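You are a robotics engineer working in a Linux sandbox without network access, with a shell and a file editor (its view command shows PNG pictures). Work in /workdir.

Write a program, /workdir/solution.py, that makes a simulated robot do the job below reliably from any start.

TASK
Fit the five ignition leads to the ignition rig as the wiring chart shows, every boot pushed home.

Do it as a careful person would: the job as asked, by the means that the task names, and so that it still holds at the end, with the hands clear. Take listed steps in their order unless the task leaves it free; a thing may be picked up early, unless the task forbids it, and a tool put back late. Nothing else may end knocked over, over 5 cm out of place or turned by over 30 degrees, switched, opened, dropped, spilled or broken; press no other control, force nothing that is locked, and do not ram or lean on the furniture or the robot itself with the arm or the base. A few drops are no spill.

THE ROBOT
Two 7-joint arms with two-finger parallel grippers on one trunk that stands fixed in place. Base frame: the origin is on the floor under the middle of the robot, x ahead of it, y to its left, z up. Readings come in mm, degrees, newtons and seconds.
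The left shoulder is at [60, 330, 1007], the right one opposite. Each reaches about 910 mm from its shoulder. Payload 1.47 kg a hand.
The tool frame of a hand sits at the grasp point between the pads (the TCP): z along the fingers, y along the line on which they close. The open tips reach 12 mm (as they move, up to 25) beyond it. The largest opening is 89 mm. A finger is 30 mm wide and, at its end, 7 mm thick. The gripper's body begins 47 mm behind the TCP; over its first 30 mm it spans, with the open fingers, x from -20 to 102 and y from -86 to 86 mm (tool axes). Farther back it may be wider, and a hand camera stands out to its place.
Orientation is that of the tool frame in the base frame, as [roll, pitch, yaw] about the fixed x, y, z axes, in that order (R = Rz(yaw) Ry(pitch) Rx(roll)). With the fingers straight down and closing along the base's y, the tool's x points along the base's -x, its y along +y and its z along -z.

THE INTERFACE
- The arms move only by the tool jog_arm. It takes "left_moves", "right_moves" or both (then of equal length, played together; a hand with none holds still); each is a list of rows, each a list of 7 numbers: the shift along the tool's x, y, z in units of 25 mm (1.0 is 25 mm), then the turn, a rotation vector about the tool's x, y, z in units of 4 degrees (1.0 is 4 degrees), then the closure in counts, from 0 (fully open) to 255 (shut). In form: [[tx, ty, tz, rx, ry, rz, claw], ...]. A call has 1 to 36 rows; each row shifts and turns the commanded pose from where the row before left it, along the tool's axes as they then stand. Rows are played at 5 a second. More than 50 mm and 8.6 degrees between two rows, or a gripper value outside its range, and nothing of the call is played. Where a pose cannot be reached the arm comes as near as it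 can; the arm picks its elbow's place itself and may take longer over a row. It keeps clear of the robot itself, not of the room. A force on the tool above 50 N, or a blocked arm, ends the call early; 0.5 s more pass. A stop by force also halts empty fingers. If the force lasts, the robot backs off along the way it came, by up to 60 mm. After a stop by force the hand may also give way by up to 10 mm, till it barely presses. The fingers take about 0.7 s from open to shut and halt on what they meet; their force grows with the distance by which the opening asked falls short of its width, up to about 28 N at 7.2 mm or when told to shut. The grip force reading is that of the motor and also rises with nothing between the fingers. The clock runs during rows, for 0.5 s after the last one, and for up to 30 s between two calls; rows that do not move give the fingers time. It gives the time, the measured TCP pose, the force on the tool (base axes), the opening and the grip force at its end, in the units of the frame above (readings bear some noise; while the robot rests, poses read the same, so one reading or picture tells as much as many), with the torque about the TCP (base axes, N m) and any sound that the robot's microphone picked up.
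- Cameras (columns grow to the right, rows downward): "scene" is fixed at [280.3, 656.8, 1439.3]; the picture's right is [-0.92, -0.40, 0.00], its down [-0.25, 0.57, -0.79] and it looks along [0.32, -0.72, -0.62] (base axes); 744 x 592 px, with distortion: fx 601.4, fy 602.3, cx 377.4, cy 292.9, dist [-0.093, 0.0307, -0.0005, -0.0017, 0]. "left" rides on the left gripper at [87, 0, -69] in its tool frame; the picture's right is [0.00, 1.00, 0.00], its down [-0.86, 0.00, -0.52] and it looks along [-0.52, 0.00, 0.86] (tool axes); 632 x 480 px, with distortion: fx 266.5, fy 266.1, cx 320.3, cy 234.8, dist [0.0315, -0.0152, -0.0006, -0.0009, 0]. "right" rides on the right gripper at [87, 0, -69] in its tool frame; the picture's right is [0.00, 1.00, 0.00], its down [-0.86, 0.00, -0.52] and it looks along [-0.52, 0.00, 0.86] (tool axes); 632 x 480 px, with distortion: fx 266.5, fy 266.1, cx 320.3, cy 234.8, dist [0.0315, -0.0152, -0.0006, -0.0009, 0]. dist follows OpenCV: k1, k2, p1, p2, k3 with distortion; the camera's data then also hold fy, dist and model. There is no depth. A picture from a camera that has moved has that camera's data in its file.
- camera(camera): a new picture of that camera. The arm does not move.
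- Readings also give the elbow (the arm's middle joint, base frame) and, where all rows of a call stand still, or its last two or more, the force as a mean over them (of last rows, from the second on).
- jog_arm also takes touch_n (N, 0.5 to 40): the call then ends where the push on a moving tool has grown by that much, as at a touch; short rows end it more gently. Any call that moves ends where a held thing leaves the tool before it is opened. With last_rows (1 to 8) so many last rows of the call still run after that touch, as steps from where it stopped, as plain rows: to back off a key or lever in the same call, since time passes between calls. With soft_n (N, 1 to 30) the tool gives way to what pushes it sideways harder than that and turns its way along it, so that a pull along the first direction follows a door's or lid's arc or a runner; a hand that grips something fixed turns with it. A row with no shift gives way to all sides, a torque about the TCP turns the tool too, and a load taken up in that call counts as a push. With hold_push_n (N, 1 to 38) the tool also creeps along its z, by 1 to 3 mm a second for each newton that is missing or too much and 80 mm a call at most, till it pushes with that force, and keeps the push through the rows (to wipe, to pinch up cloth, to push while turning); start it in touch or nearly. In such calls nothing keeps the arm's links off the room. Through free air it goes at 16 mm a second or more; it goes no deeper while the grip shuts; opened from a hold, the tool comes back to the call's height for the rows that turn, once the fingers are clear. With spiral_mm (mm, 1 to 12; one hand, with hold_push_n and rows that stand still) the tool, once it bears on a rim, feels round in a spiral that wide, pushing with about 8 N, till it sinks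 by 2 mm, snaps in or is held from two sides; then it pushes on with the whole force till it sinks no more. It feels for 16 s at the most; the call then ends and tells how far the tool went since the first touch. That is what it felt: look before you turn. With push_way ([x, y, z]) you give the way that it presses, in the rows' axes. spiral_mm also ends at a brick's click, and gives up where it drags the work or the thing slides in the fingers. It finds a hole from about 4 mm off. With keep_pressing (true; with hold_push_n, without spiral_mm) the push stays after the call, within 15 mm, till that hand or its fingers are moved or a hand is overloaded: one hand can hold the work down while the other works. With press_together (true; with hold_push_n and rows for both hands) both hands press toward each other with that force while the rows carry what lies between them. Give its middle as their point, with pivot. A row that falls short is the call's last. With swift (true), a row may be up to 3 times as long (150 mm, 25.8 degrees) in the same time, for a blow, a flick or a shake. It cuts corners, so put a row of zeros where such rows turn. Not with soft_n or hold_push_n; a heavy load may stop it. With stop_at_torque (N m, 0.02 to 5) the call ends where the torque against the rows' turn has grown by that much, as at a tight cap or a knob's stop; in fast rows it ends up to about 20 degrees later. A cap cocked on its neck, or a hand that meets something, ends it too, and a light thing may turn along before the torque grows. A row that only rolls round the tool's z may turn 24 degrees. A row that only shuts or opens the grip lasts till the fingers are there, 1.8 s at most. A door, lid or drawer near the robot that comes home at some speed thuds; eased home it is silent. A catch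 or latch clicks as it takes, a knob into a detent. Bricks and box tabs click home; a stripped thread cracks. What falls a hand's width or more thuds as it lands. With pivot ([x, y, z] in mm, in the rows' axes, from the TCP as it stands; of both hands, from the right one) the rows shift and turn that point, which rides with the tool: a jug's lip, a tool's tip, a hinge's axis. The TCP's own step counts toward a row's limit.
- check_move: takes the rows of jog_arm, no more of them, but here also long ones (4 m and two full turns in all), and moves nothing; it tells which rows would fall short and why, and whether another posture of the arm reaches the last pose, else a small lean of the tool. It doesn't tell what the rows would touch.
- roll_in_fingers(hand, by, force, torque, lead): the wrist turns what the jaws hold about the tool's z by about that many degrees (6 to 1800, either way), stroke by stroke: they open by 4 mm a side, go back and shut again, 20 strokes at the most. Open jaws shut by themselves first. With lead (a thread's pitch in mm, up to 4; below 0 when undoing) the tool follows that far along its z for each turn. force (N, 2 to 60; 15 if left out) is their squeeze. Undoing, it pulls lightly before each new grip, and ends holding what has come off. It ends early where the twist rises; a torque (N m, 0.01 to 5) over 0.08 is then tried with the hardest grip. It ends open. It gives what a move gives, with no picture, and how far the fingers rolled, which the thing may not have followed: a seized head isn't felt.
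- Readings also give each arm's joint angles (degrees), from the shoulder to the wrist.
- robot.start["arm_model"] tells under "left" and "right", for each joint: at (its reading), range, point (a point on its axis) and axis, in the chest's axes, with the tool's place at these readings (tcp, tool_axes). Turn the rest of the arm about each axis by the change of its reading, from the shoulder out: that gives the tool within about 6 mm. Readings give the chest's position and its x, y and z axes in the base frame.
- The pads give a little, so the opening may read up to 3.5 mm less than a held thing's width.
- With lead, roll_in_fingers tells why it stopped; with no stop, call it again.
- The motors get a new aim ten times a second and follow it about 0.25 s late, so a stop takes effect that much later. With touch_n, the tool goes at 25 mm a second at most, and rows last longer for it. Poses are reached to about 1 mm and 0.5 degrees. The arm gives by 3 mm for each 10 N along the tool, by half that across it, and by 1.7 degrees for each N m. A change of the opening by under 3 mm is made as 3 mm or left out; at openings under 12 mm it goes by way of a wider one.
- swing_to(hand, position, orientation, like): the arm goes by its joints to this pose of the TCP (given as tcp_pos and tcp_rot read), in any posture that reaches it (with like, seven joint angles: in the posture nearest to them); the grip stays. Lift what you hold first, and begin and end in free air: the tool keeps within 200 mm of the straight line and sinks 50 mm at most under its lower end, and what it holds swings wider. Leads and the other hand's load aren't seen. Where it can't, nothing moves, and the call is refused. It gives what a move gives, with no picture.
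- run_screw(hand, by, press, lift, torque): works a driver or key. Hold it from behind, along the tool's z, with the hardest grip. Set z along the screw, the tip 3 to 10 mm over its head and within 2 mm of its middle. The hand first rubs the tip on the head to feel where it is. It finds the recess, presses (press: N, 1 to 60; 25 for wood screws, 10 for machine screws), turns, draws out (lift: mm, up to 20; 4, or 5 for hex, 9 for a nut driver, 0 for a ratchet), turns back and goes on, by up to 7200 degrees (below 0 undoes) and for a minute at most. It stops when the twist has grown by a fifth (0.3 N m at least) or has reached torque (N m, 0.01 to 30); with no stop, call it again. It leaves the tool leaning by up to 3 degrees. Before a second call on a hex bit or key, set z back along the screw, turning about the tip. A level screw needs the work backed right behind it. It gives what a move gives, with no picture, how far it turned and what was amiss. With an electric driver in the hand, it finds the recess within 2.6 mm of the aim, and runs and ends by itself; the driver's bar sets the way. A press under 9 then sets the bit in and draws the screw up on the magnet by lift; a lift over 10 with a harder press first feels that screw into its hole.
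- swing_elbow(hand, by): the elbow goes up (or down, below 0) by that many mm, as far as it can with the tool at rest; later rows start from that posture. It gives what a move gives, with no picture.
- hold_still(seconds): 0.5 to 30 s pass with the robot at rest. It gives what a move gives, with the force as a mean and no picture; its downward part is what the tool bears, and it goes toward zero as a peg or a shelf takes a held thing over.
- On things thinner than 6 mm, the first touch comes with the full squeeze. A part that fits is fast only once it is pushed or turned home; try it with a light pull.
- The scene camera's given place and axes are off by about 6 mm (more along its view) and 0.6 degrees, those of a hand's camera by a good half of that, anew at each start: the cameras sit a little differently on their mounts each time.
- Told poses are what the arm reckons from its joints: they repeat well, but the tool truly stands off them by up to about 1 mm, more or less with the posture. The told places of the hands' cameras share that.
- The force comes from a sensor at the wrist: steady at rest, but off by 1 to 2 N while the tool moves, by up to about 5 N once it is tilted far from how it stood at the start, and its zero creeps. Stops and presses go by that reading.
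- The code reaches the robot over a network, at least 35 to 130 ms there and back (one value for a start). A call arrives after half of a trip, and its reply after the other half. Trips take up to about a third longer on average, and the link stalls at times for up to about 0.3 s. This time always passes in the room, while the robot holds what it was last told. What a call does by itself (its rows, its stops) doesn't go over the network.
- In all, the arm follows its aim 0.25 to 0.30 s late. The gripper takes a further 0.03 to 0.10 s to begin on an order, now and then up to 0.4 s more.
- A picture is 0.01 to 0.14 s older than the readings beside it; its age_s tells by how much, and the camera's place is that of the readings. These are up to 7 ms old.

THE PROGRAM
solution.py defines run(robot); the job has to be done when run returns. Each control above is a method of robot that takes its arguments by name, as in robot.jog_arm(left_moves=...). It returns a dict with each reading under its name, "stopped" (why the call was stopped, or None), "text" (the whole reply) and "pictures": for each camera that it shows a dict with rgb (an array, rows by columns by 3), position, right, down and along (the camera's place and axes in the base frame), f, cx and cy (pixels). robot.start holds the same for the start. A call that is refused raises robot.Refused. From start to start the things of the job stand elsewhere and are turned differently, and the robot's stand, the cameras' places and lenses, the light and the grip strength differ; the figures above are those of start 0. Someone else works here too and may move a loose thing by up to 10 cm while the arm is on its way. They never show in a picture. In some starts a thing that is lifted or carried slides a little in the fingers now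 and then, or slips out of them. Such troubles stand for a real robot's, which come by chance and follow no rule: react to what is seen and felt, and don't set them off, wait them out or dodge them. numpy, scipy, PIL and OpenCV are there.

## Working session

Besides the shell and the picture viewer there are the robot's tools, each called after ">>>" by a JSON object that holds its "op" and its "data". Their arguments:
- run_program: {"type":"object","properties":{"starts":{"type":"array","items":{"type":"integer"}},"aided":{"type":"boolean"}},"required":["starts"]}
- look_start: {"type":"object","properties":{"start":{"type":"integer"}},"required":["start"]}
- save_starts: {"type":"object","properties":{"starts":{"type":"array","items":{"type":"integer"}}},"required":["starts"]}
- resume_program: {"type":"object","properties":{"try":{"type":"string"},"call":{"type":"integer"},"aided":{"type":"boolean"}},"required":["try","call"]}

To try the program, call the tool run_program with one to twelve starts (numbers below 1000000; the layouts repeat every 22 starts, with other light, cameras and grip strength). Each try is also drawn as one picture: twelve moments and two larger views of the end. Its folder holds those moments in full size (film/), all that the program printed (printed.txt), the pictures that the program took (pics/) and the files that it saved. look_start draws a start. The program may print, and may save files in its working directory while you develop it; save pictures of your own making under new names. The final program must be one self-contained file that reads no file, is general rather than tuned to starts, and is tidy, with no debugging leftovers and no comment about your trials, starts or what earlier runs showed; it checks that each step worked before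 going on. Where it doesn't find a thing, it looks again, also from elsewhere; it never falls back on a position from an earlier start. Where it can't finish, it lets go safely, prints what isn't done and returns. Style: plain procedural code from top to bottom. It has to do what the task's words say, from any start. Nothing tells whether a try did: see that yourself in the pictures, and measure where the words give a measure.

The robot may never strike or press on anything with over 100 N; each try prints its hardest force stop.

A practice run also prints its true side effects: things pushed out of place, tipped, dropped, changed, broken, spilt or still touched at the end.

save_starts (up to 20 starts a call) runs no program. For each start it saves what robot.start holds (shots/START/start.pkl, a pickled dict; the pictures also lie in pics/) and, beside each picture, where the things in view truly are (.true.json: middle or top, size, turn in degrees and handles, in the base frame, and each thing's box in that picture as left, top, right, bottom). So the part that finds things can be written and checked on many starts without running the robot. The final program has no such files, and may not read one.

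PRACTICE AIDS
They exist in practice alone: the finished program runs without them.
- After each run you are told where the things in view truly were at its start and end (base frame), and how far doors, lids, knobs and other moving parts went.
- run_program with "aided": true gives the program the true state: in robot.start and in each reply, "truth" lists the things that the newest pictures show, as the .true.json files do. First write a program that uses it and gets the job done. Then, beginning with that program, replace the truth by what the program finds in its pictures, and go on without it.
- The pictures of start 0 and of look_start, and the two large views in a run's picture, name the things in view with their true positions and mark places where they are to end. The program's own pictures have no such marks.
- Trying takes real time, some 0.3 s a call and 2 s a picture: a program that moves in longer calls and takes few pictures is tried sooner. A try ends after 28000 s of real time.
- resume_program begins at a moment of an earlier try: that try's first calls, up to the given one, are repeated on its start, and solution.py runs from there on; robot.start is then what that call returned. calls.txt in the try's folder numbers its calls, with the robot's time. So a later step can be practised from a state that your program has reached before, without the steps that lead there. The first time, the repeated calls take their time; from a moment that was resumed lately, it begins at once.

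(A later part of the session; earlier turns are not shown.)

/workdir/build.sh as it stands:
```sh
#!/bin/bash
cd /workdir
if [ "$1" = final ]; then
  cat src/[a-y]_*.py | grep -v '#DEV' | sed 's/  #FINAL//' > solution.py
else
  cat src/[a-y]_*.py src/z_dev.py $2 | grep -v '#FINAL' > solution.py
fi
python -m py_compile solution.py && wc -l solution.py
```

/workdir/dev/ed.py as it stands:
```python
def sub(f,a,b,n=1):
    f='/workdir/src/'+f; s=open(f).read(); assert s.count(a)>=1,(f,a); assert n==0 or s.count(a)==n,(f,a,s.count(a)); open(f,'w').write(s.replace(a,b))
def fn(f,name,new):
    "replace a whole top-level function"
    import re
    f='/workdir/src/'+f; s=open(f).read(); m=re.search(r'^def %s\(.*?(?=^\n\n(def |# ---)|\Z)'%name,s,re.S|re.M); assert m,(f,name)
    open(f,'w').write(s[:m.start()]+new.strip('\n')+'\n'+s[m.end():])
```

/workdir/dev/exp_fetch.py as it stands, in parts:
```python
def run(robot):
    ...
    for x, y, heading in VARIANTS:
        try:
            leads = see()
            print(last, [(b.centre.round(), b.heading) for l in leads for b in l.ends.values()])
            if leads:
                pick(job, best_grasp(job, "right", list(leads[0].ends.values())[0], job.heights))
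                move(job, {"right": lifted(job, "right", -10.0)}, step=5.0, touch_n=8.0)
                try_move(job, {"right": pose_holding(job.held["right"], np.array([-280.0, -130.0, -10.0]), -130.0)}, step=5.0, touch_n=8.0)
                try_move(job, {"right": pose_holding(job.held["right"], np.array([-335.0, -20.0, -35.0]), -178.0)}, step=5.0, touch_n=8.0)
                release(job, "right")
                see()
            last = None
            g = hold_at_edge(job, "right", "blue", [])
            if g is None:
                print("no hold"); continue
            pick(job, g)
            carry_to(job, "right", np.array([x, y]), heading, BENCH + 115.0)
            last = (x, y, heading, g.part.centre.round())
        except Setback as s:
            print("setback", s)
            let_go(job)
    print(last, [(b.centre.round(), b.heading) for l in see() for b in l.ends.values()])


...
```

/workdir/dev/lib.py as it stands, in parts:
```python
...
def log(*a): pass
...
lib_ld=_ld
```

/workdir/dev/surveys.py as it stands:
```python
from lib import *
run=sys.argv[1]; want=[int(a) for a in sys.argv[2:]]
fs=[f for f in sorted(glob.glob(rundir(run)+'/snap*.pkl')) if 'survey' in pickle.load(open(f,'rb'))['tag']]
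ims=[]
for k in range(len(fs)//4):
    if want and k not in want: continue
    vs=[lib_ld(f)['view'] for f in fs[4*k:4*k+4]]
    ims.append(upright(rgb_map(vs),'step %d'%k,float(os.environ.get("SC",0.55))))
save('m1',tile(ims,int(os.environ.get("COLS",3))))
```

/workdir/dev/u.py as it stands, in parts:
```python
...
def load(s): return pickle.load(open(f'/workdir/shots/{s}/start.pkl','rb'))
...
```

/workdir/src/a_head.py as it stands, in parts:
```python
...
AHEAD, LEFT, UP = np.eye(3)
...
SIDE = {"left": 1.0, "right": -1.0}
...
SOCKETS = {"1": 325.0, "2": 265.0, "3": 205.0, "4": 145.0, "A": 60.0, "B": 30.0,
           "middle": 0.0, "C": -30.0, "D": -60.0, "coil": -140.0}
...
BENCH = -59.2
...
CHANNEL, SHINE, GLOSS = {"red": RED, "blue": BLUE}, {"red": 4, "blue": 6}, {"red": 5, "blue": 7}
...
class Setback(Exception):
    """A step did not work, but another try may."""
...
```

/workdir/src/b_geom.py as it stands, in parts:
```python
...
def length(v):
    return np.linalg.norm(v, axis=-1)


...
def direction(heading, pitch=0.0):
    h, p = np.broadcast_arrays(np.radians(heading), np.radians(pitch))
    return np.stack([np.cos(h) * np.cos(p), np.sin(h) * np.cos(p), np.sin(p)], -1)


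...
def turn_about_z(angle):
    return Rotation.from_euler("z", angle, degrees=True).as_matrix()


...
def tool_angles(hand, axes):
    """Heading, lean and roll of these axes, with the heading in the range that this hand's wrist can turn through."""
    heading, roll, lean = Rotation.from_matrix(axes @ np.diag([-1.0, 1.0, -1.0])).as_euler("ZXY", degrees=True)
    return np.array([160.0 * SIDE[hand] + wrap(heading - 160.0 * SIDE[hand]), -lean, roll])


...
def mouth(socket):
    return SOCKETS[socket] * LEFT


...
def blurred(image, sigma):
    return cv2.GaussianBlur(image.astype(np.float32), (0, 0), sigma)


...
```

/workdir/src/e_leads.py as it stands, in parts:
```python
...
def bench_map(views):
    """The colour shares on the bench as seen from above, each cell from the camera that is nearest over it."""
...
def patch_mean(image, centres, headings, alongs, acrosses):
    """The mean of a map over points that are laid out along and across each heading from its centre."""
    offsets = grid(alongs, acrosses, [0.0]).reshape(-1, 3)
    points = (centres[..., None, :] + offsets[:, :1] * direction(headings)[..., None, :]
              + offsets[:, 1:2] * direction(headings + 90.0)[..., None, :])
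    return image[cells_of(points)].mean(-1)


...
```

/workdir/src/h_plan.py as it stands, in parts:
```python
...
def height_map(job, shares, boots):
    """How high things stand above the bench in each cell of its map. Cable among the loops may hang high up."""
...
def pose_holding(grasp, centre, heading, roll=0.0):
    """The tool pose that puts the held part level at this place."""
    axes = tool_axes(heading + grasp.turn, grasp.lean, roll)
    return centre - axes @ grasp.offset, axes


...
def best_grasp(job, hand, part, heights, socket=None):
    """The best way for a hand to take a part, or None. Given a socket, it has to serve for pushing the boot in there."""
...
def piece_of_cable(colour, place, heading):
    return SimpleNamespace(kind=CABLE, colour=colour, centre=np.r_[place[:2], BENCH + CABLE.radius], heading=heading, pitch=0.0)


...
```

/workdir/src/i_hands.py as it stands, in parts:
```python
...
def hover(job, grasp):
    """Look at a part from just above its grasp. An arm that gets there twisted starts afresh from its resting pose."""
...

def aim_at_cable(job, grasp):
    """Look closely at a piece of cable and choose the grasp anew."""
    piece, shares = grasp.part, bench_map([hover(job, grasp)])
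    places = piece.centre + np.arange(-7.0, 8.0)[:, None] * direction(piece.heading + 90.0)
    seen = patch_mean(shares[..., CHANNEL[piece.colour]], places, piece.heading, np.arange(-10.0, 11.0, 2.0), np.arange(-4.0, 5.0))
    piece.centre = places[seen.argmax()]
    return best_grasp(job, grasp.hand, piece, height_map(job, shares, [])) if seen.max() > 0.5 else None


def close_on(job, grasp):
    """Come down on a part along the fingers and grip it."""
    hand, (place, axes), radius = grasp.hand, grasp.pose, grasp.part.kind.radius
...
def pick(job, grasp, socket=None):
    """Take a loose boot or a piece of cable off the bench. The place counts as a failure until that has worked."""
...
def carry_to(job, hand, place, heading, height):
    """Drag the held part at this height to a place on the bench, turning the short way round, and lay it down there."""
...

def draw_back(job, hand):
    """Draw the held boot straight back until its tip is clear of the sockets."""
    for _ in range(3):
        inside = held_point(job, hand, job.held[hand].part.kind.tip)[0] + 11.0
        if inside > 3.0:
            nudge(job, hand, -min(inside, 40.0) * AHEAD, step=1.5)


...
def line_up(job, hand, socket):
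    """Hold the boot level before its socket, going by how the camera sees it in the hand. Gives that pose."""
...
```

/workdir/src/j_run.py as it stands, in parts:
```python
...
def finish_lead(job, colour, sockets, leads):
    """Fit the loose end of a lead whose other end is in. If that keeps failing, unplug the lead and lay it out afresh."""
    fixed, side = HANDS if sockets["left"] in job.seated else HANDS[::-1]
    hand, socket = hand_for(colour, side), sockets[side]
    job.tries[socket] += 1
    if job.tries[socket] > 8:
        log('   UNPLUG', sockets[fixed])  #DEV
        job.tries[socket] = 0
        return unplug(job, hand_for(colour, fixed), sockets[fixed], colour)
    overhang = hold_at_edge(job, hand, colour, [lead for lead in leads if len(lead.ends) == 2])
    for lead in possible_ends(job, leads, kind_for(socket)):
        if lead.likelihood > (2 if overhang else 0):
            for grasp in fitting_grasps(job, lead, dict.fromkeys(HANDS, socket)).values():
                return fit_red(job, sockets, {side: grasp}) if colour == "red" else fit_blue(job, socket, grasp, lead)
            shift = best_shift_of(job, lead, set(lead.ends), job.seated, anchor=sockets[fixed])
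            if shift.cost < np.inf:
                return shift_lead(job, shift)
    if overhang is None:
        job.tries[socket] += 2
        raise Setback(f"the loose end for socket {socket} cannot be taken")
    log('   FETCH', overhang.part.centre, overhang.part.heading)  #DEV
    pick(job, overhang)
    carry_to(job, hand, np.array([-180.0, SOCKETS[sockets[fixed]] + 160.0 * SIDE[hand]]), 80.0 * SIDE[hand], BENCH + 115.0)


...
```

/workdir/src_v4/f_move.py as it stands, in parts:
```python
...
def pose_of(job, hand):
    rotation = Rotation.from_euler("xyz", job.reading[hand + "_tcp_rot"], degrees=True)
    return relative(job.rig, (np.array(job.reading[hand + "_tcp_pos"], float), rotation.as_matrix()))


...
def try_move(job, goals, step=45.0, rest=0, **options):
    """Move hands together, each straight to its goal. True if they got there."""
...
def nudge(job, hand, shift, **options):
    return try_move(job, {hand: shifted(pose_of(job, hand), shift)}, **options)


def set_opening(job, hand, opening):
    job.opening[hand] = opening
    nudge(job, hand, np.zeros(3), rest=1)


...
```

View /workdir/v/m1.png

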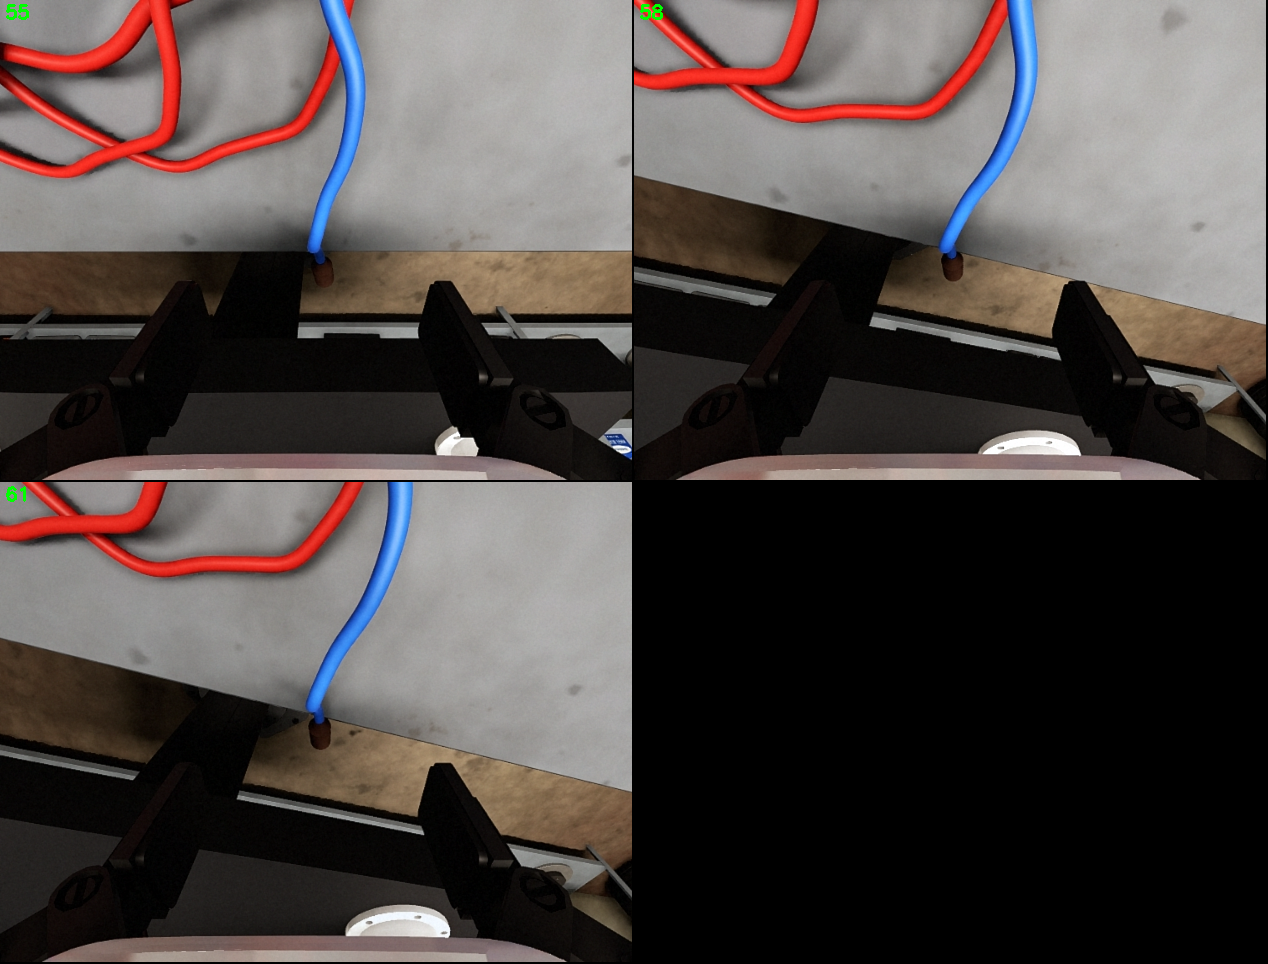

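```bash
cd /workdir/dev && python - <<'E'
from ed import *
fn('i_hands.py','aim_at_cable','''
def aim_at_cable(job, grasp):
    """Look closely at a piece of cable and choose the grasp anew."""
    piece, shares = grasp.part, bench_map([hover(job, grasp)])
    places = piece.centre + np.arange(-8.0, 9.0)[:, None] * direction(piece.heading + 90.0)
    headings, own = piece.heading + np.arange(-24.0, 25.0, 4.0), blurred(shares[..., CHANNEL[piece.colour]], 2.0)
    seen = np.array([patch_mean(own, places, heading, np.arange(-16.0, 17.0, 2.0), [0.0]) for heading in headings])
    heading, place = np.unravel_index(seen.argmax(), seen.shape)
    piece = piece_of_cable(piece.colour, places[place], headings[heading])
    return best_grasp(job, grasp.hand, piece, height_map(job, shares, [])) if seen.max() > 0.6 else None
''')
sub('i_hands.py','''def draw_back(job, hand):''','''def fetch(job, grasp, anchor):
    """Swing a cable that hangs from the anchor socket over the bench's edge back on to the bench, nearly taut so that it stays."""
    hand, tail = grasp.hand, mouth(anchor) - 45.0 * AHEAD
    log('   FETCH', grasp.part.centre, grasp.part.heading)  #DEV
    pick(job, grasp)
    place = tail + min(length((grasp.part.centre - tail)[:2]) + 7.0, 250.0) * direction(133.0 * SIDE[hand])
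    carry_to(job, hand, place, 97.0 * SIDE[hand], BENCH + 115.0)


def draw_back(job, hand):''')
sub('j_run.py','''    log('   FETCH', overhang.part.centre, overhang.part.heading)  #DEV
    pick(job, overhang)
    carry_to(job, hand, np.array([-180.0, SOCKETS[sockets[fixed]] + 160.0 * SIDE[hand]]), 80.0 * SIDE[hand], BENCH + 115.0)
''','''    fetch(job, overhang, sockets[fixed])
''')
s=open('exp_fetch.py').read()
s=s.replace('''            pick(job, g)
            carry_to(job, "right", np.array([x, y]), heading, BENCH + 115.0)
''','''            fetch(job, g, "middle")
''')
import re
s=re.sub(r'VARIANTS = .*','VARIANTS = [(0, 0, 0)] * 6',s)
s=s.replace('np.array([-335.0, -20.0, -35.0]), -178.0','np.array([-335.0, job.chance.uniform(-60, 60), -35.0]), -178.0')
open('exp_fetch.py','w').write(s)
E
cat > t50.py <<'E'
from lib import *
import lib
# all cable aims so far: old against new
for f in sorted(glob.glob('/workdir/runs/0[12][0-9]_start*/snap*.pkl')):
    if f.split('/')[3][:3] < '016': continue
    if 'aim_at_cable' not in pickle.load(open(f,'rb'))['tag']: continue
    s=lib_ld(f); hand=s['cam']
    job=SimpleNamespace(rig=s['rig'],reading=s['reading'],seated=set(s['seated']))
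    place,axes=pose_of(job,hand); c=place+axes[:,2]*82.5; h=tool_angles(hand,axes)[0]
    sh=bench_map([s['view']]); col=max(CHANNEL,key=lambda k:patch_mean(sh[...,CHANNEL[k]],c,h,np.arange(-10,11.),np.arange(-4,5.)))
    lib.hover=lambda job,g:s['view']
    g=aim_at_cable(job,SimpleNamespace(hand=hand,part=piece_of_cable(col,c,h)))
    print(f.split('/')[3],f[-7:-4],col,None if g is None else ((g.part.centre-c)[:2]@turn_about_z(h)[:2,:2],round(g.part.heading-h),round(g.depth,1)))
E
python t50.py; cd ..; ./build.sh dev dev/exp_fetch.py
```

```text
016_start70 032 red (array([ 0., -2.]), 0, np.float64(2.3))
016_start71 049 red (array([-0.,  1.]), 0, np.float64(2.3))
016_start72 096 red None
016_start72 101 red None
016_start72 106 red None
016_start76 076 red None
016_start76 081 red None
016_start76 086 red None
016_start76 091 red (array([ 0., -2.]), 0, np.float64(2.3))
016_start76 096 red (array([0., 0.]), -4, np.float64(2.3))
016_start77 130 blue (array([0., 0.]), 0, np.float64(2.3))
018_start80 018 red (array([-0., -1.]), 0, np.float64(2.3))
019_start82 137 red (array([ 0., -2.]), -4, np.float64(2.3))
019_start82 195 blue (array([0., 0.]), 0, np.float64(2.3))
019_start84 018 blue (array([-0.,  3.]), 0, np.float64(2.3))
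020_start106 071 blue (array([-0., -1.]), -4, np.float64(2.3))
020_start106 084 blue (array([0., 0.]), -4, np.float64(2.3))
020_start106 089 blue (array([0., 0.]), -8, np.float64(2.3))
020_start106 094 blue (array([-0., -2.]), 0, np.float64(2.3))
020_start106 099 blue (array([-0., -2.]), 4, np.float64(2.3))
020_start85 038 red (array([-0.,  1.]), 4, np.float64(2.3))
020_start85 043 red (array([-0., -2.]), 0, np.float64(2.3))
020_start85 054 red None
020_start85 067 red (array([-0., -1.]), -4, np.float64(2.3))
020_start86 040 blue (array([-0.,  1.]), 0, np.float64(2.3))
021_start106 003 blue (array([-0.,  1.]), -4, np.float64(2.3))
021_start106 006 blue (array([0., 0.]), -8, np.float64(2.3))
021_start106 009 blue (array([0., 0.]), -4, np.float64(2.3))
021_start106 012 blue (array([0., 0.]), -8, np.float64(2.3))
021_start106 015 blue (array([-0.,  3.]), -12, np.float64(2.3))
021_start106 018 blue (array([0., 0.]), -12, np.float64(2.3))
021_start106 021 blue (array([0., 1.]), -12, np.float64(2.3))
021_start106 028 blue (array([-0.,  2.]), -12, np.float64(2.3))
022_start106 003 blue (array([-0.,  1.]), -4, np.float64(2.3))
022_start106 006 blue (array([-0., -2.]), 4, np.float64(2.3))
022_start106 013 blue (array([-0., -2.]), -4, np.float64(2.3))
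022_start106 020 blue (array([-0.,  2.]), -12, np.float64(2.3))
022_start106 027 blue (array([ 0., -2.]), 0, np.float64(2.3))
022_start106 034 blue (array([-0., -3.]), 0, np.float64(2.3))
022_start106 041 blue (array([ 0., -2.]), 0, np.float64(2.3))
022_start106 048 blue (array([-0., -2.]), 0, np.float64(2.3))
022_start106 055 blue (array([-0.,  1.]), -12, np.float64(2.3))
022_start106 058 blue (array([0., 2.]), -24, np.float64(2.3))
022_start106 061 blue (array([0., 0.]), 4, np.float64(2.3))
1564 solution.py
```

>>> {"op": "resume_program", "data": {"try": "020_start106", "call": 430, "aided": true}}

```text
start 106: the program ran to its end; ended at 1293 s after 207 calls; force stops 0; side effects: none; picture: runs/023_start106/film.png
truly, at the start (base frame, mm): plug lead middle [404.0, 91.0, 744.0]; long boot middle [428.0, 364.0, 748.0], turned -8.0 degrees; short boot middle [386.0, -172.0, 747.0], turned -4.0 degrees; plug lead middle [470.0, -114.0, 749.0]; long boot middle [380.0, 145.0, 748.0], turned -155.0 degrees; short boot middle [533.0, -370.0, 748.0], turned 3.0 degrees; plug lead middle [445.0, -20.0, 744.0]; long boot middle [448.0, 254.0, 748.0], turned 4.0 degrees; short boot middle [440.0, -282.0, 747.0], turned 5.0 degrees; plug lead middle [525.0, 10.0, 746.0]; long boot middle [502.0, 282.0, 748.0], turned 0.0 degrees; short boot middle [599.0, -240.0, 748.0], turned 13.0 degrees; coil lead middle [557.0, -69.0, 744.0]; short boot middle [535.0, 98.0, 747.0], turned 7.0 degrees; short boot middle [576.0, -236.0, 748.0], turned 8.0 degrees
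truly, at the end (base frame, mm): plug lead middle [478.0, 75.0, 778.0]; long boot middle [607.0, 210.0, 798.0], turned -87.0 degrees; short boot middle [610.0, -55.0, 798.0], turned 93.0 degrees; plug lead middle [489.0, -14.0, 781.0]; long boot middle [607.0, 150.0, 798.0], turned 92.0 degrees; short boot middle [610.0, -175.0, 798.0], turned -88.0 degrees; plug lead middle [469.0, 1.0, 773.0]; long boot middle [607.0, 90.0, 798.0], turned -89.0 degrees; short boot middle [610.0, -85.0, 798.0], turned 91.0 degrees; plug lead middle [470.0, -61.0, 769.0]; long boot middle [606.0, 30.0, 798.0], turned -88.0 degrees; short boot middle [610.0, -145.0, 798.0], turned 94.0 degrees; coil lead middle [473.0, -191.0, 785.0]; short boot middle [404.0, -325.0, 749.0], turned -179.0 degrees; short boot middle [610.0, -116.0, 798.0], turned -88.0 degrees; box of valve collets middle [530.0, -620.0, 756.0], turned -90.0 degrees
None []
(0, 0, 0, array([-267.,   81.,  -56.])) [(array([-260., -188.,  -51.]), np.float64(-120.0))]
(0, 0, 0, array([-267.,   14.,  -56.])) [(array([-216., -220.,  -51.]), np.float64(-102.0))]
(0, 0, 0, array([-266.,  -16.,  -56.])) [(array([-212., -218.,  -51.]), np.float64(-102.0))]
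(0, 0, 0, array([-266.,  -32.,  -56.])) [(array([-212., -218.,  -51.]), np.float64(-96.0))]
(0, 0, 0, array([-266.,  -18.,  -56.])) [(array([-214., -216.,  -51.]), np.float64(-96.0))]
(0, 0, 0, array([-267.,   32.,  -56.])) [(array([-216., -212.,  -51.]), np.float64(-96.0))]
```

```bash
cd /workdir && cat > dev/faults2.py <<'E'


TABLES = [{"4": ["over"], "D": ["over"], "1": ["unplug"], "coil": ["unplug"]},
          {"C": ["high"], "3": ["over"], "2": ["unplug"], "1": ["over"], "middle": ["over"]},
          {"C": ["drop"], "B": ["fail"], "3": ["drop"], "2": ["high"], "A": ["drop"], "middle": ["fail"], "coil": ["high"]}]
FAULTS = {}
plain_insert, plain_run = insert, run


def run(robot):
    import os
    FAULTS.update(TABLES[int(os.path.basename(os.getcwd()).split("start")[-1]) % 3] if "start" in os.getcwd() else TABLES[int(abs(robot.start["left_tcp_pos"][0]) * 10) % 3])
    log("FAULTS", FAULTS, os.getcwd())
    plain_run(robot)


def insert(job, hand, socket):
    if FAULTS.get(socket):
        fault = FAULTS[socket].pop(0)
        log('   FAULT', socket, fault)
        if fault in ("drop", "fail"):
            line_up(job, hand, socket)
        if fault == "fail":
            job.held[hand].socket = socket
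            raise Setback("injected failure")
        if fault == "over":
            y = 330.0 if hand == "left" else -120.0
            try_move(job, {hand: pose_holding(job.held[hand], np.array([-250.0, y, 45.0]), 100.0 * SIDE[hand] + job.held[hand].turn)}, step=5.0, touch_n=8.0)
            try_move(job, {hand: pose_holding(job.held[hand], np.array([-370.0, y - 100.0 * SIDE[hand], -10.0]), 160.0 * SIDE[hand] + job.held[hand].turn)}, step=5.0, touch_n=8.0)
        if fault == "unplug":
            job.tries[socket] = 9
        set_opening(job, hand, 30.0)
        job.robot.hold_still(seconds=1.5)
        nudge(job, hand, 40.0 * UP)
        set_opening(job, hand, 0.0)
        log('   FAULT did not drop')
    plain_insert(job, hand, socket)
E
./build.sh dev dev/faults2.py
```

```text
1562 solution.py
```

>>> {"op": "run_program", "data": {"starts": [90,91,95], "aided": true}}

```text
start 90: the program ran to its end; ended at 976 s after 499 calls; force stops 0; side effects: ignition lead b on the floor; ignition lead a on the floor; ignition lead b on the floor; picture: runs/024_start90/film.png
truly, at the start (base frame, mm): plug lead middle [321.0, 38.0, 744.0]; long boot middle [321.0, 312.0, 748.0], turned -1.0 degrees; short boot middle [315.0, -225.0, 747.0], turned -1.0 degrees; plug lead middle [463.0, -100.0, 746.0]; long boot middle [441.0, 172.0, 749.0], turned 7.0 degrees; short boot middle [455.0, -363.0, 747.0], turned -1.0 degrees; plug lead middle [484.0, 85.0, 744.0]; long boot middle [517.0, 357.0, 748.0], turned -5.0 degrees; short boot middle [472.0, -177.0, 752.0], turned 16.0 degrees; plug lead middle [416.0, 0.0, 744.0]; long boot middle [403.0, 274.0, 748.0], turned 2.0 degrees; short boot middle [424.0, -263.0, 747.0], turned 4.0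 degrees; coil lead middle [486.0, -104.0, 744.0]; short boot middle [497.0, 64.0, 747.0], turned -4.0 degrees; short boot middle [472.0, -272.0, 747.0], turned -4.0 degrees
truly, at the end (base frame, mm): plug lead middle [294.0, 119.0, 31.0]; long boot middle [60.0, 149.0, 54.0], turned -123.0 degrees; plug lead middle [200.0, -555.0, 4.0]; short boot middle [89.0, -395.0, 7.0], turned -174.0 degrees; plug lead middle [419.0, -61.0, 770.0]; long boot middle [556.0, 30.0, 798.0], turned -89.0 degrees; short boot middle [559.0, -145.0, 798.0], turned 94.0 degrees; plug lead middle [419.0, -2.0, 773.0]; long boot middle [557.0, 90.0, 798.0], turned -87.0 degrees; short boot middle [560.0, -85.0, 797.0], turned 95.0 degrees; coil lead middle [486.0, -104.0, 744.0]; short boot middle [497.0, 64.0, 747.0], turned -4.0 degrees; short boot middle [473.0, -272.0, 747.0], turned -4.0 degrees; box of valve collets middle [480.0, -620.0, 756.0], turned -90.0 degrees; box of hose clips middle [380.0, -650.0, 760.0], turned -90.0 degrees
Trying again, as the lead slipped out of the left hand.
Trying again, as the lead does not lie free.
Trying again, as the lead does not lie free.
Trying again, as the loose end for socket 4 cannot be taken.
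Trying again, as the loose end for socket 4 cannot be taken.
Trying again, as the lead slipped out of the right hand.
Trying again, as no red lead can be taken.
Trying again, as no red lead can be taken.
Trying again, as no red lead can be taken.
Trying again, as no red lead can be taken.
Trying again, as no red lead can be taken.
Trying again, as no red lead can be taken.
Trying again, as no red lead can be taken.
Trying again, as no red lead can be taken.
Trying again, as no red lead can be taken.
Trying again, as no red lead can be taken.
Trying again, as no red lead can be taken.
Giving up: too many tries have failed.
Not done: no boot is surely home in 1, 2, A, middle, D, coil.

start 91: the program ran to its end; ended at 1263 s after 686 calls; force stops 0; side effects: ignition lead a on the floor; ignition lead b on the floor; picture: runs/024_start91/film.png
truly, at the start (base frame, mm): plug lead middle [316.0, 24.0, 744.0]; long boot middle [319.0, 298.0, 748.0], turned -1.0 degrees; short boot middle [307.0, -239.0, 747.0], turned -1.0 degrees; plug lead middle [491.0, -82.0, 744.0]; long boot middle [502.0, 192.0, 748.0], turned -3.0 degrees; short boot middle [474.0, -345.0, 747.0], turned -3.0 degrees; plug lead middle [392.0, 32.0, 744.0]; long boot middle [413.0, 305.0, 748.0], turned -5.0 degrees; short boot middle [366.0, -231.0, 747.0], turned -5.0 degrees; plug lead middle [445.0, 28.0, 744.0]; long boot middle [460.0, 301.0, 748.0], turned -4.0 degrees; short boot middle [425.0, -235.0, 747.0], turned -4.0 degrees; coil lead middle [524.0, -132.0, 744.0]; short boot middle [525.0, 36.0, 747.0], turned -1.0 degrees; short boot middle [520.0, -301.0, 747.0], turned -1.0 degrees
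truly, at the end (base frame, mm): plug lead middle [438.0, 35.0, 783.0]; long boot middle [556.0, 200.0, 797.0], turned -89.0 degrees; short boot middle [560.0, -125.0, 798.0], turned -92.0 degrees; plug lead middle [420.0, -9.0, 769.0]; long boot middle [557.0, 80.0, 798.0], turned -86.0 degrees; short boot middle [560.0, -95.0, 797.0], turned 93.0 degrees; plug lead middle [419.0, 49.0, 772.0]; long boot middle [557.0, 140.0, 798.0], turned -89.0 degrees; short boot middle [560.0, -35.0, 798.0], turned 94.0 degrees; plug lead middle [206.0, -529.0, 4.0]; short boot middle [47.0, -368.0, 7.0], turned -163.0 degrees; coil lead middle [400.0, -348.0, 744.0]; short boot middle [456.0, -190.0, 747.0], turned -23.0 degrees; short boot middle [362.0, -512.0, 747.0], turned -8.0 degrees; box of valve collets middle [480.0, -570.0, 756.0], turned -90.0 degrees; box of hose clips middle [380.0, -600.0, 760.0], turned -90.0 degrees
Trying again, as the lead slipped out of the right hand.
Trying again, as the lead slipped out of the left hand.
Trying again, as the loose end for socket 3 cannot be taken.
Trying again, as the lead does not lie free.
Trying again, as the loose end for socket 3 cannot be taken.
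Trying again, as the loose end for socket 3 cannot be taken.
Trying again, as the lead slipped out of the left hand.
Trying again, as the lead does not lie free.
Trying again, as no red lead can be taken.
Trying again, as no red lead can be taken.
Trying again, as no red lead can be taken.
Trying again, as no red lead can be taken.
Trying again, as no red lead can be taken.
Trying again, as no red lead can be taken.
Trying again, as no red lead can be taken.
Trying again, as no red lead can be taken.
Trying again, as no red lead can be taken.
Trying again, as no red lead can be taken.
Trying again, as no red lead can be taken.
Trying again, as no red lead can be taken.
Giving up: too many tries have failed.
Not done: no boot is surely home in 1, A, middle, coil.

start 95: the program ran to its end; ended at 1803 s after 952 calls; force stops 0; side effects: ignition coil lead a on the floor; ignition coil lead b on the floor; picture: runs/024_start95/film.png
truly, at the start (base frame, mm): plug lead middle [326.0, 87.0, 744.0]; long boot middle [321.0, 361.0, 748.0], turned 0.0 degrees; short boot middle [325.0, -176.0, 747.0], turned 0.0 degrees; plug lead middle [375.0, 71.0, 744.0]; long boot middle [370.0, 345.0, 748.0], turned 0.0 degrees; short boot middle [374.0, -192.0, 747.0], turned 0.0 degrees; plug lead middle [463.0, -8.0, 744.0]; long boot middle [476.0, 266.0, 748.0], turned -3.0 degrees; short boot middle [445.0, -271.0, 747.0], turned -3.0 degrees; plug lead middle [534.0, 31.0, 744.0]; long boot middle [521.0, 305.0, 748.0], turned 2.0 degrees; short boot middle [541.0, -232.0, 747.0], turned 2.0 degrees; coil lead middle [508.0, -61.0, 744.0]; short boot middle [518.0, 108.0, 747.0], turned -4.0 degrees; short boot middle [494.0, -229.0, 747.0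], turned -4.0 degrees
truly, at the end (base frame, mm): plug lead middle [442.0, 100.0, 778.0]; long boot middle [557.0, 250.0, 798.0], turned -89.0 degrees; short boot middle [560.0, -75.0, 798.0], turned 88.0 degrees; plug lead middle [435.0, 151.0, 779.0]; long boot middle [557.0, 310.0, 798.0], turned -90.0 degrees; short boot middle [560.0, 45.0, 797.0], turned -89.0 degrees; plug lead middle [423.0, 120.0, 768.0]; long boot middle [557.0, 190.0, 798.0], turned -80.0 degrees; short boot middle [560.0, 15.0, 798.0], turned 92.0 degrees; plug lead middle [433.0, 69.0, 768.0]; long boot middle [556.0, 130.0, 798.0], turned -90.0 degrees; short boot middle [560.0, -45.0, 797.0], turned 94.0 degrees; coil lead middle [81.0, -274.0, 4.0]; short boot middle [-34.0, -397.0, 7.0], turned 135.0 degrees; box of valve collets middle [480.0, -520.0, 756.0], turned -90.0 degrees; box of hose clips middle [380.0, -550.0, 760.0], turned -90.0 degrees
Trying again, as the lead slipped out of the right hand.
Trying again, as injected failure.
Trying again, as the lead slipped out of the left hand.
Trying again, as the lead slipped out of the left hand.
Trying again, as the lead slipped out of the right hand.
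Trying again, as a finger came down on something.
Trying again, as injected failure.
Trying again, as the blue lead cannot be taken.
Trying again, as the blue lead cannot be taken.
Trying again, as the blue lead cannot be taken.
Trying again, as the blue lead cannot be taken.
Trying again, as the blue lead cannot be taken.
Trying again, as the blue lead cannot be taken.
Trying again, as the blue lead cannot be taken.
Trying again, as the blue lead cannot be taken.
Trying again, as the blue lead cannot be taken.
Trying again, as the blue lead cannot be taken.
Trying again, as the blue lead cannot be taken.
Giving up: too many tries have failed.
Not done: no boot is surely home in middle, coil.
```

```bash
cd /workdir; for r in 90 91 95; do echo == $r; grep -E "^STEP|SETBACK|SHIFT|MISSED|UNPLUG|REFUSED|FAULT|HOIST|FETCH|REPUSH|False|EDGE" runs/024_start$r/log.txt | grep -v "no red lead\|blue lead cannot" | cat -n | cut -c1-150 | awk '/STEP/{print n++, $0; next}{print "  ",$0}' | head -48; done; cd dev;  SC=0.6 COLS=3 python surveys.py 024_start90 0 1 2 3 4 5 6 7 8 9 10 11
```

```text
== 90
        1	FAULTS {'4': ['over'], 'D': ['over'], '1': ['unplug'], 'coil': ['unplug']} /workdir/runs/024_start90
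0      2	STEP red 4 C 0 t 70.2
        3	   SHIFT 2.0 right red 8.0 [-96.  -62.  -51.2] -> [-210.   -40.   -59.2] -114 23
1      4	STEP red 4 C 0 t 134.0
        5	   FAULT 4 over
        6	SETBACK the lead slipped out of the left hand
2      7	STEP red 4 C 1 t 252.2
        8	   EDGE 0.95 [-290.    52.   -59.2] 148.0
        9	   FETCH [-280.7   46.2  -55.7] 148.0
3     10	STEP red 4 C 1 t 308.3
       11	   EDGE 0.99 [-290.    38.   -59.2] 172.0
       12	   FETCH [-279.1   36.5  -55.7] 172.0
       13	SETBACK the lead does not lie free
4     14	STEP red 4 C 1 t 338.2
       15	   EDGE 0.99 [-290.    38.   -59.2] 172.0
       16	   FETCH [-279.1   36.5  -55.7] 172.0
       17	SETBACK the lead does not lie free
5     18	STEP red 4 C 1 t 370.7
       19	   EDGE 0.49 [-290.    34.   -59.2] 180.0
       20	SETBACK the loose end for socket 4 cannot be taken
6     21	STEP red 4 C 1 t 392.7
       22	   EDGE 0.99 [-290.    38.   -59.2] 168.0
       23	SETBACK the loose end for socket 4 cannot be taken
7     24	STEP red 4 C 1 t 412.8
       25	   UNPLUG C
8     26	STEP red 4 C 0 t 476.6
9     27	STEP red 3 B 0 t 585.6
10     28	STEP red 2 D 0 t 696.8
       29	   FAULT D over
       30	SETBACK the lead slipped out of the right hand
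11     31	STEP red 2 D 0 t 802.7
12     32	STEP red 2 D 0 t 818.6
13     33	STEP red 2 D 0 t 837.7
14     34	STEP red 2 D 0 t 853.8
15     35	STEP red 2 D 0 t 870.0
16     36	STEP red 2 D 0 t 885.6
17     37	STEP red 2 D 0 t 904.3
18     38	STEP red 2 D 0 t 920.1
19     39	STEP red 2 D 0 t 935.6
20     40	STEP red 2 D 0 t 951.7
21     41	STEP red 2 D 0 t 970.3
== 91
        1	FAULTS {'C': ['high'], '3': ['over'], '2': ['unplug'], '1': ['over'], 'middle': ['over']} /workdir/runs/024_start91
0      2	STEP red 4 C 0 t 68.5
        3	   FAULT C high
        4	SETBACK the lead slipped out of the right hand
1      5	STEP red 4 C 0 t 154.1
        6	   SHIFT 3.2 right blue 8.0 [ -50.  -234.   -51.2] -> [-210.  -450.   -59.2] -112 43
2      7	STEP red 4 C 0 t 220.7
        8	   SHIFT 3.8 right red 8.0 [ -48.  -188.   -51.2] -> [ -50.  -320.   -59.2] -80 1
3      9	STEP red 4 C 0 t 278.5
4     10	STEP red 3 B 0 t 386.6
       11	   FAULT 3 over
       12	SETBACK the lead slipped out of the left hand
5     13	STEP red 3 B 1 t 494.7
       14	   EDGE 1.0 [-290.    15.   -59.2] 204.0
       15	SETBACK the loose end for socket 3 cannot be taken
6     16	STEP red 3 B 1 t 510.8
       17	   EDGE 0.57 [-290.    23.   -59.2] 192.0
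       18	   FETCH [-279.2   25.3  -55.7] 192.0
       19	SETBACK the lead does not lie free
7     20	STEP red 3 B 1 t 542.3
       21	   EDGE 0.98 [-290.    15.   -59.2] 200.0
       22	SETBACK the loose end for socket 3 cannot be taken
8     23	STEP red 3 B 1 t 557.6
       24	   EDGE 1.0 [-290.    15.   -59.2] 204.0
       25	SETBACK the loose end for socket 3 cannot be taken
9     26	STEP red 3 B 1 t 574.1
       27	   UNPLUG B
10     28	STEP red 3 B 0 t 635.3
11     29	STEP red 2 D 0 t 746.1
       30	   FAULT 2 unplug
       31	SETBACK the lead slipped out of the left hand
12     32	STEP red 2 D 1 t 833.8
       33	   UNPLUG D
13     34	STEP red 2 D 0 t 891.4
       35	SETBACK the lead does not lie free
14     36	STEP red 2 D 0 t 923.8
       37	   SHIFT 7.6 right red 8.0 [-102.  -382.   -51.2] -> [-190.  -200.   -59.2] -104 -2
15     38	STEP red 2 D 0 t 977.8
16     39	STEP red 1 A 0 t 1087.1
17     40	STEP red 1 A 0 t 1102.0
18     41	STEP red 1 A 0 t 1117.3
19     42	STEP red 1 A 0 t 1133.5
20     43	STEP red 1 A 0 t 1148.5
21     44	STEP red 1 A 0 t 1162.8
22     45	STEP red 1 A 0 t 1178.4
23     46	STEP red 1 A 0 t 1194.8
24     47	STEP red 1 A 0 t 1209.8
25     48	STEP red 1 A 0 t 1225.2
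== 95
        1	FAULTS {'C': ['drop'], 'B': ['fail'], '3': ['drop'], '2': ['high'], 'A': ['drop'], 'middle': ['fail'], 'coil': ['high']} /workdir/runs/024_star
0      2	STEP red 4 C 0 t 67.4
        3	   FAULT C drop
        4	SETBACK the lead slipped out of the right hand
1      5	STEP red 4 C 0 t 163.2
2      6	STEP red 3 B 0 t 282.4
        7	   SHIFT 3.3 right blue 8.0 [ -76.  -190.   -51.2] -> [ -50.  -460.   -59.2] -83 -9
3      8	STEP red 3 B 0 t 342.6
        9	   FAULT B fail
       10	SETBACK injected failure
4     11	STEP red 3 B 0 t 451.1
       12	   FAULT 3 drop
       13	SETBACK the lead slipped out of the left hand
5     14	STEP red 3 B 1 t 553.1
       15	   EDGE 0.19 [-290.   251.   -59.2] 188.0
6     16	STEP red 2 D 0 t 638.5
       17	   FAULT 2 high
       18	SETBACK the lead slipped out of the left hand
7     19	STEP red 2 D 1 t 731.1
       20	   EDGE 0.0 [-290.  -420.   -59.2] 116.0
8     21	STEP red 1 A 0 t 815.2
       22	   FAULT A drop
       23	SETBACK the lead slipped out of the right hand
9     24	STEP red 1 A 0 t 905.1
       25	   SHIFT 12.7 left red 9.0 [-156.   418.   -50.2] -> [-200.   340.   -59.2] 87 -18
10     26	STEP red 1 A 0 t 959.8
       27	   SHIFT 12.6 left red 9.0 [-212.   380.   -50.2] -> [-210.   480.   -59.2] 93 -10
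11     28	STEP red 1 A 0 t 1013.7
       29	SETBACK a finger came down on something
12     30	STEP red 1 A 0 t 1076.2
       31	   SHIFT 12.5 left red 9.0 [-208.   478.   -50.2] -> [-170.   430.   -59.2] 89 -6
13     32	STEP red 1 A 0 t 1128.3
       33	   SHIFT 11.4 left red 9.0 [-170.   428.   -50.2] -> [-190.   470.   -59.2] 93 -11
14     34	STEP red 1 A 0 t 1180.8
       35	   SHIFT 12.4 left red 9.0 [-190.   468.   -50.2] -> [-210.   340.   -59.2] 98 -13
15     36	STEP red 1 A 0 t 1236.5
       37	   SHIFT 10.2 left red 9.0 [-226.   376.   -50.2] -> [-220.   320.   -59.2] 106 -19
16     38	STEP red 1 A 0 t 1289.8
       39	   SHIFT 10.9 left red 9.0 [-254.   364.   -50.2] -> [-220.   320.   -59.2] 103 -12
17     40	STEP red 1 A 0 t 1344.2
       41	   SHIFT 7.0 left red 9.0 [-240.   334.   -50.2] -> [-190.   390.   -59.2] 99 3
18     42	STEP red 1 A 0 t 1399.0
       43	   SHIFT 2.9 right red 8.0 [ -30.  -114.   -51.2] -> [-190.  -160.   -59.2] -95 45
19     44	STEP red 1 A 0 t 1457.8
20     45	STEP blue middle coil 0 t 1576.3
       46	   FAULT middle fail
       47	SETBACK injected failure
21     48	STEP blue middle coil 0 t 1653.5
```

View /workdir/v/m1.png

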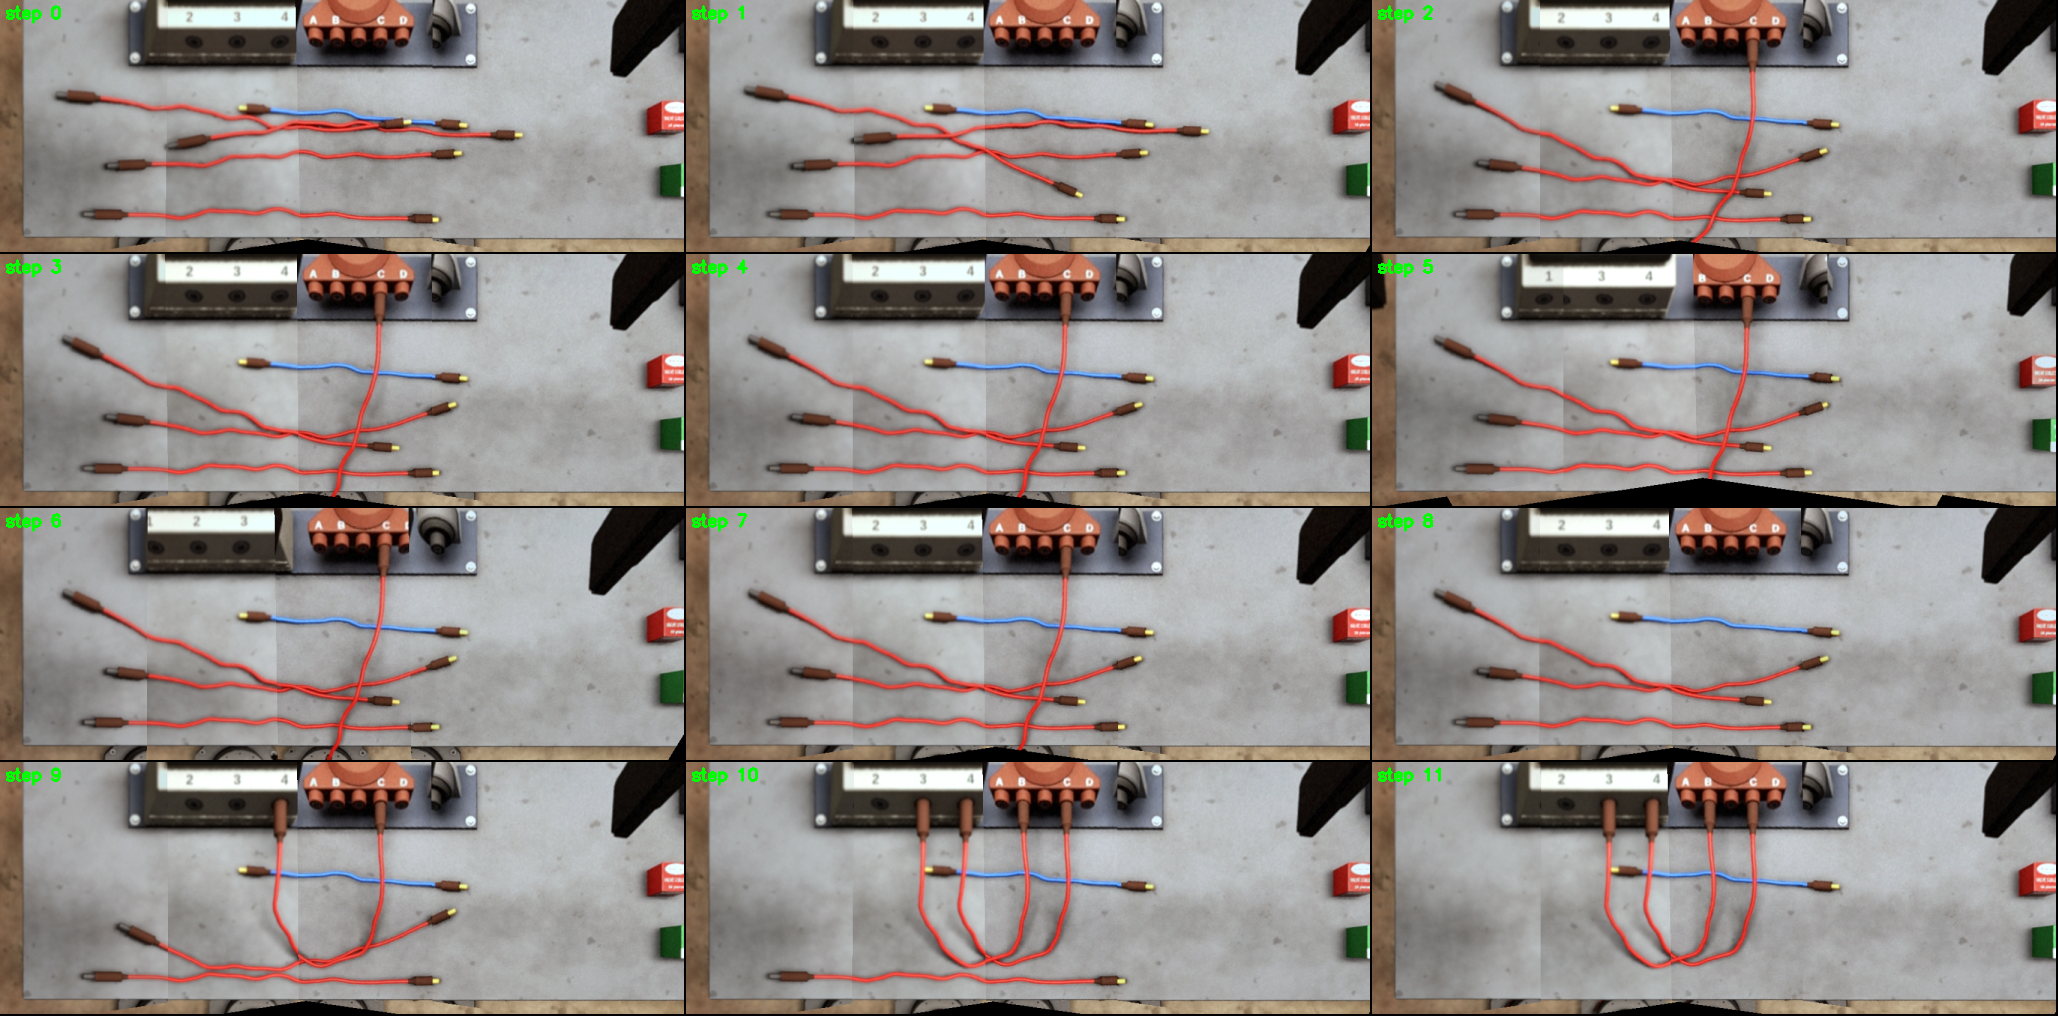

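```bash
cd /workdir/dev;  SC=0.6 COLS=3 python surveys.py 024_start91 0 1 2 3 4 5 10 11 12 13 14 15 16; cp ../v/m1.png ../v/m2.png; SC=0.6 COLS=3 python surveys.py 024_start95 3 4 5 8 9 10 11 12 13 14 15 16 17 18 19 20 21
```

```text
(no output)
```

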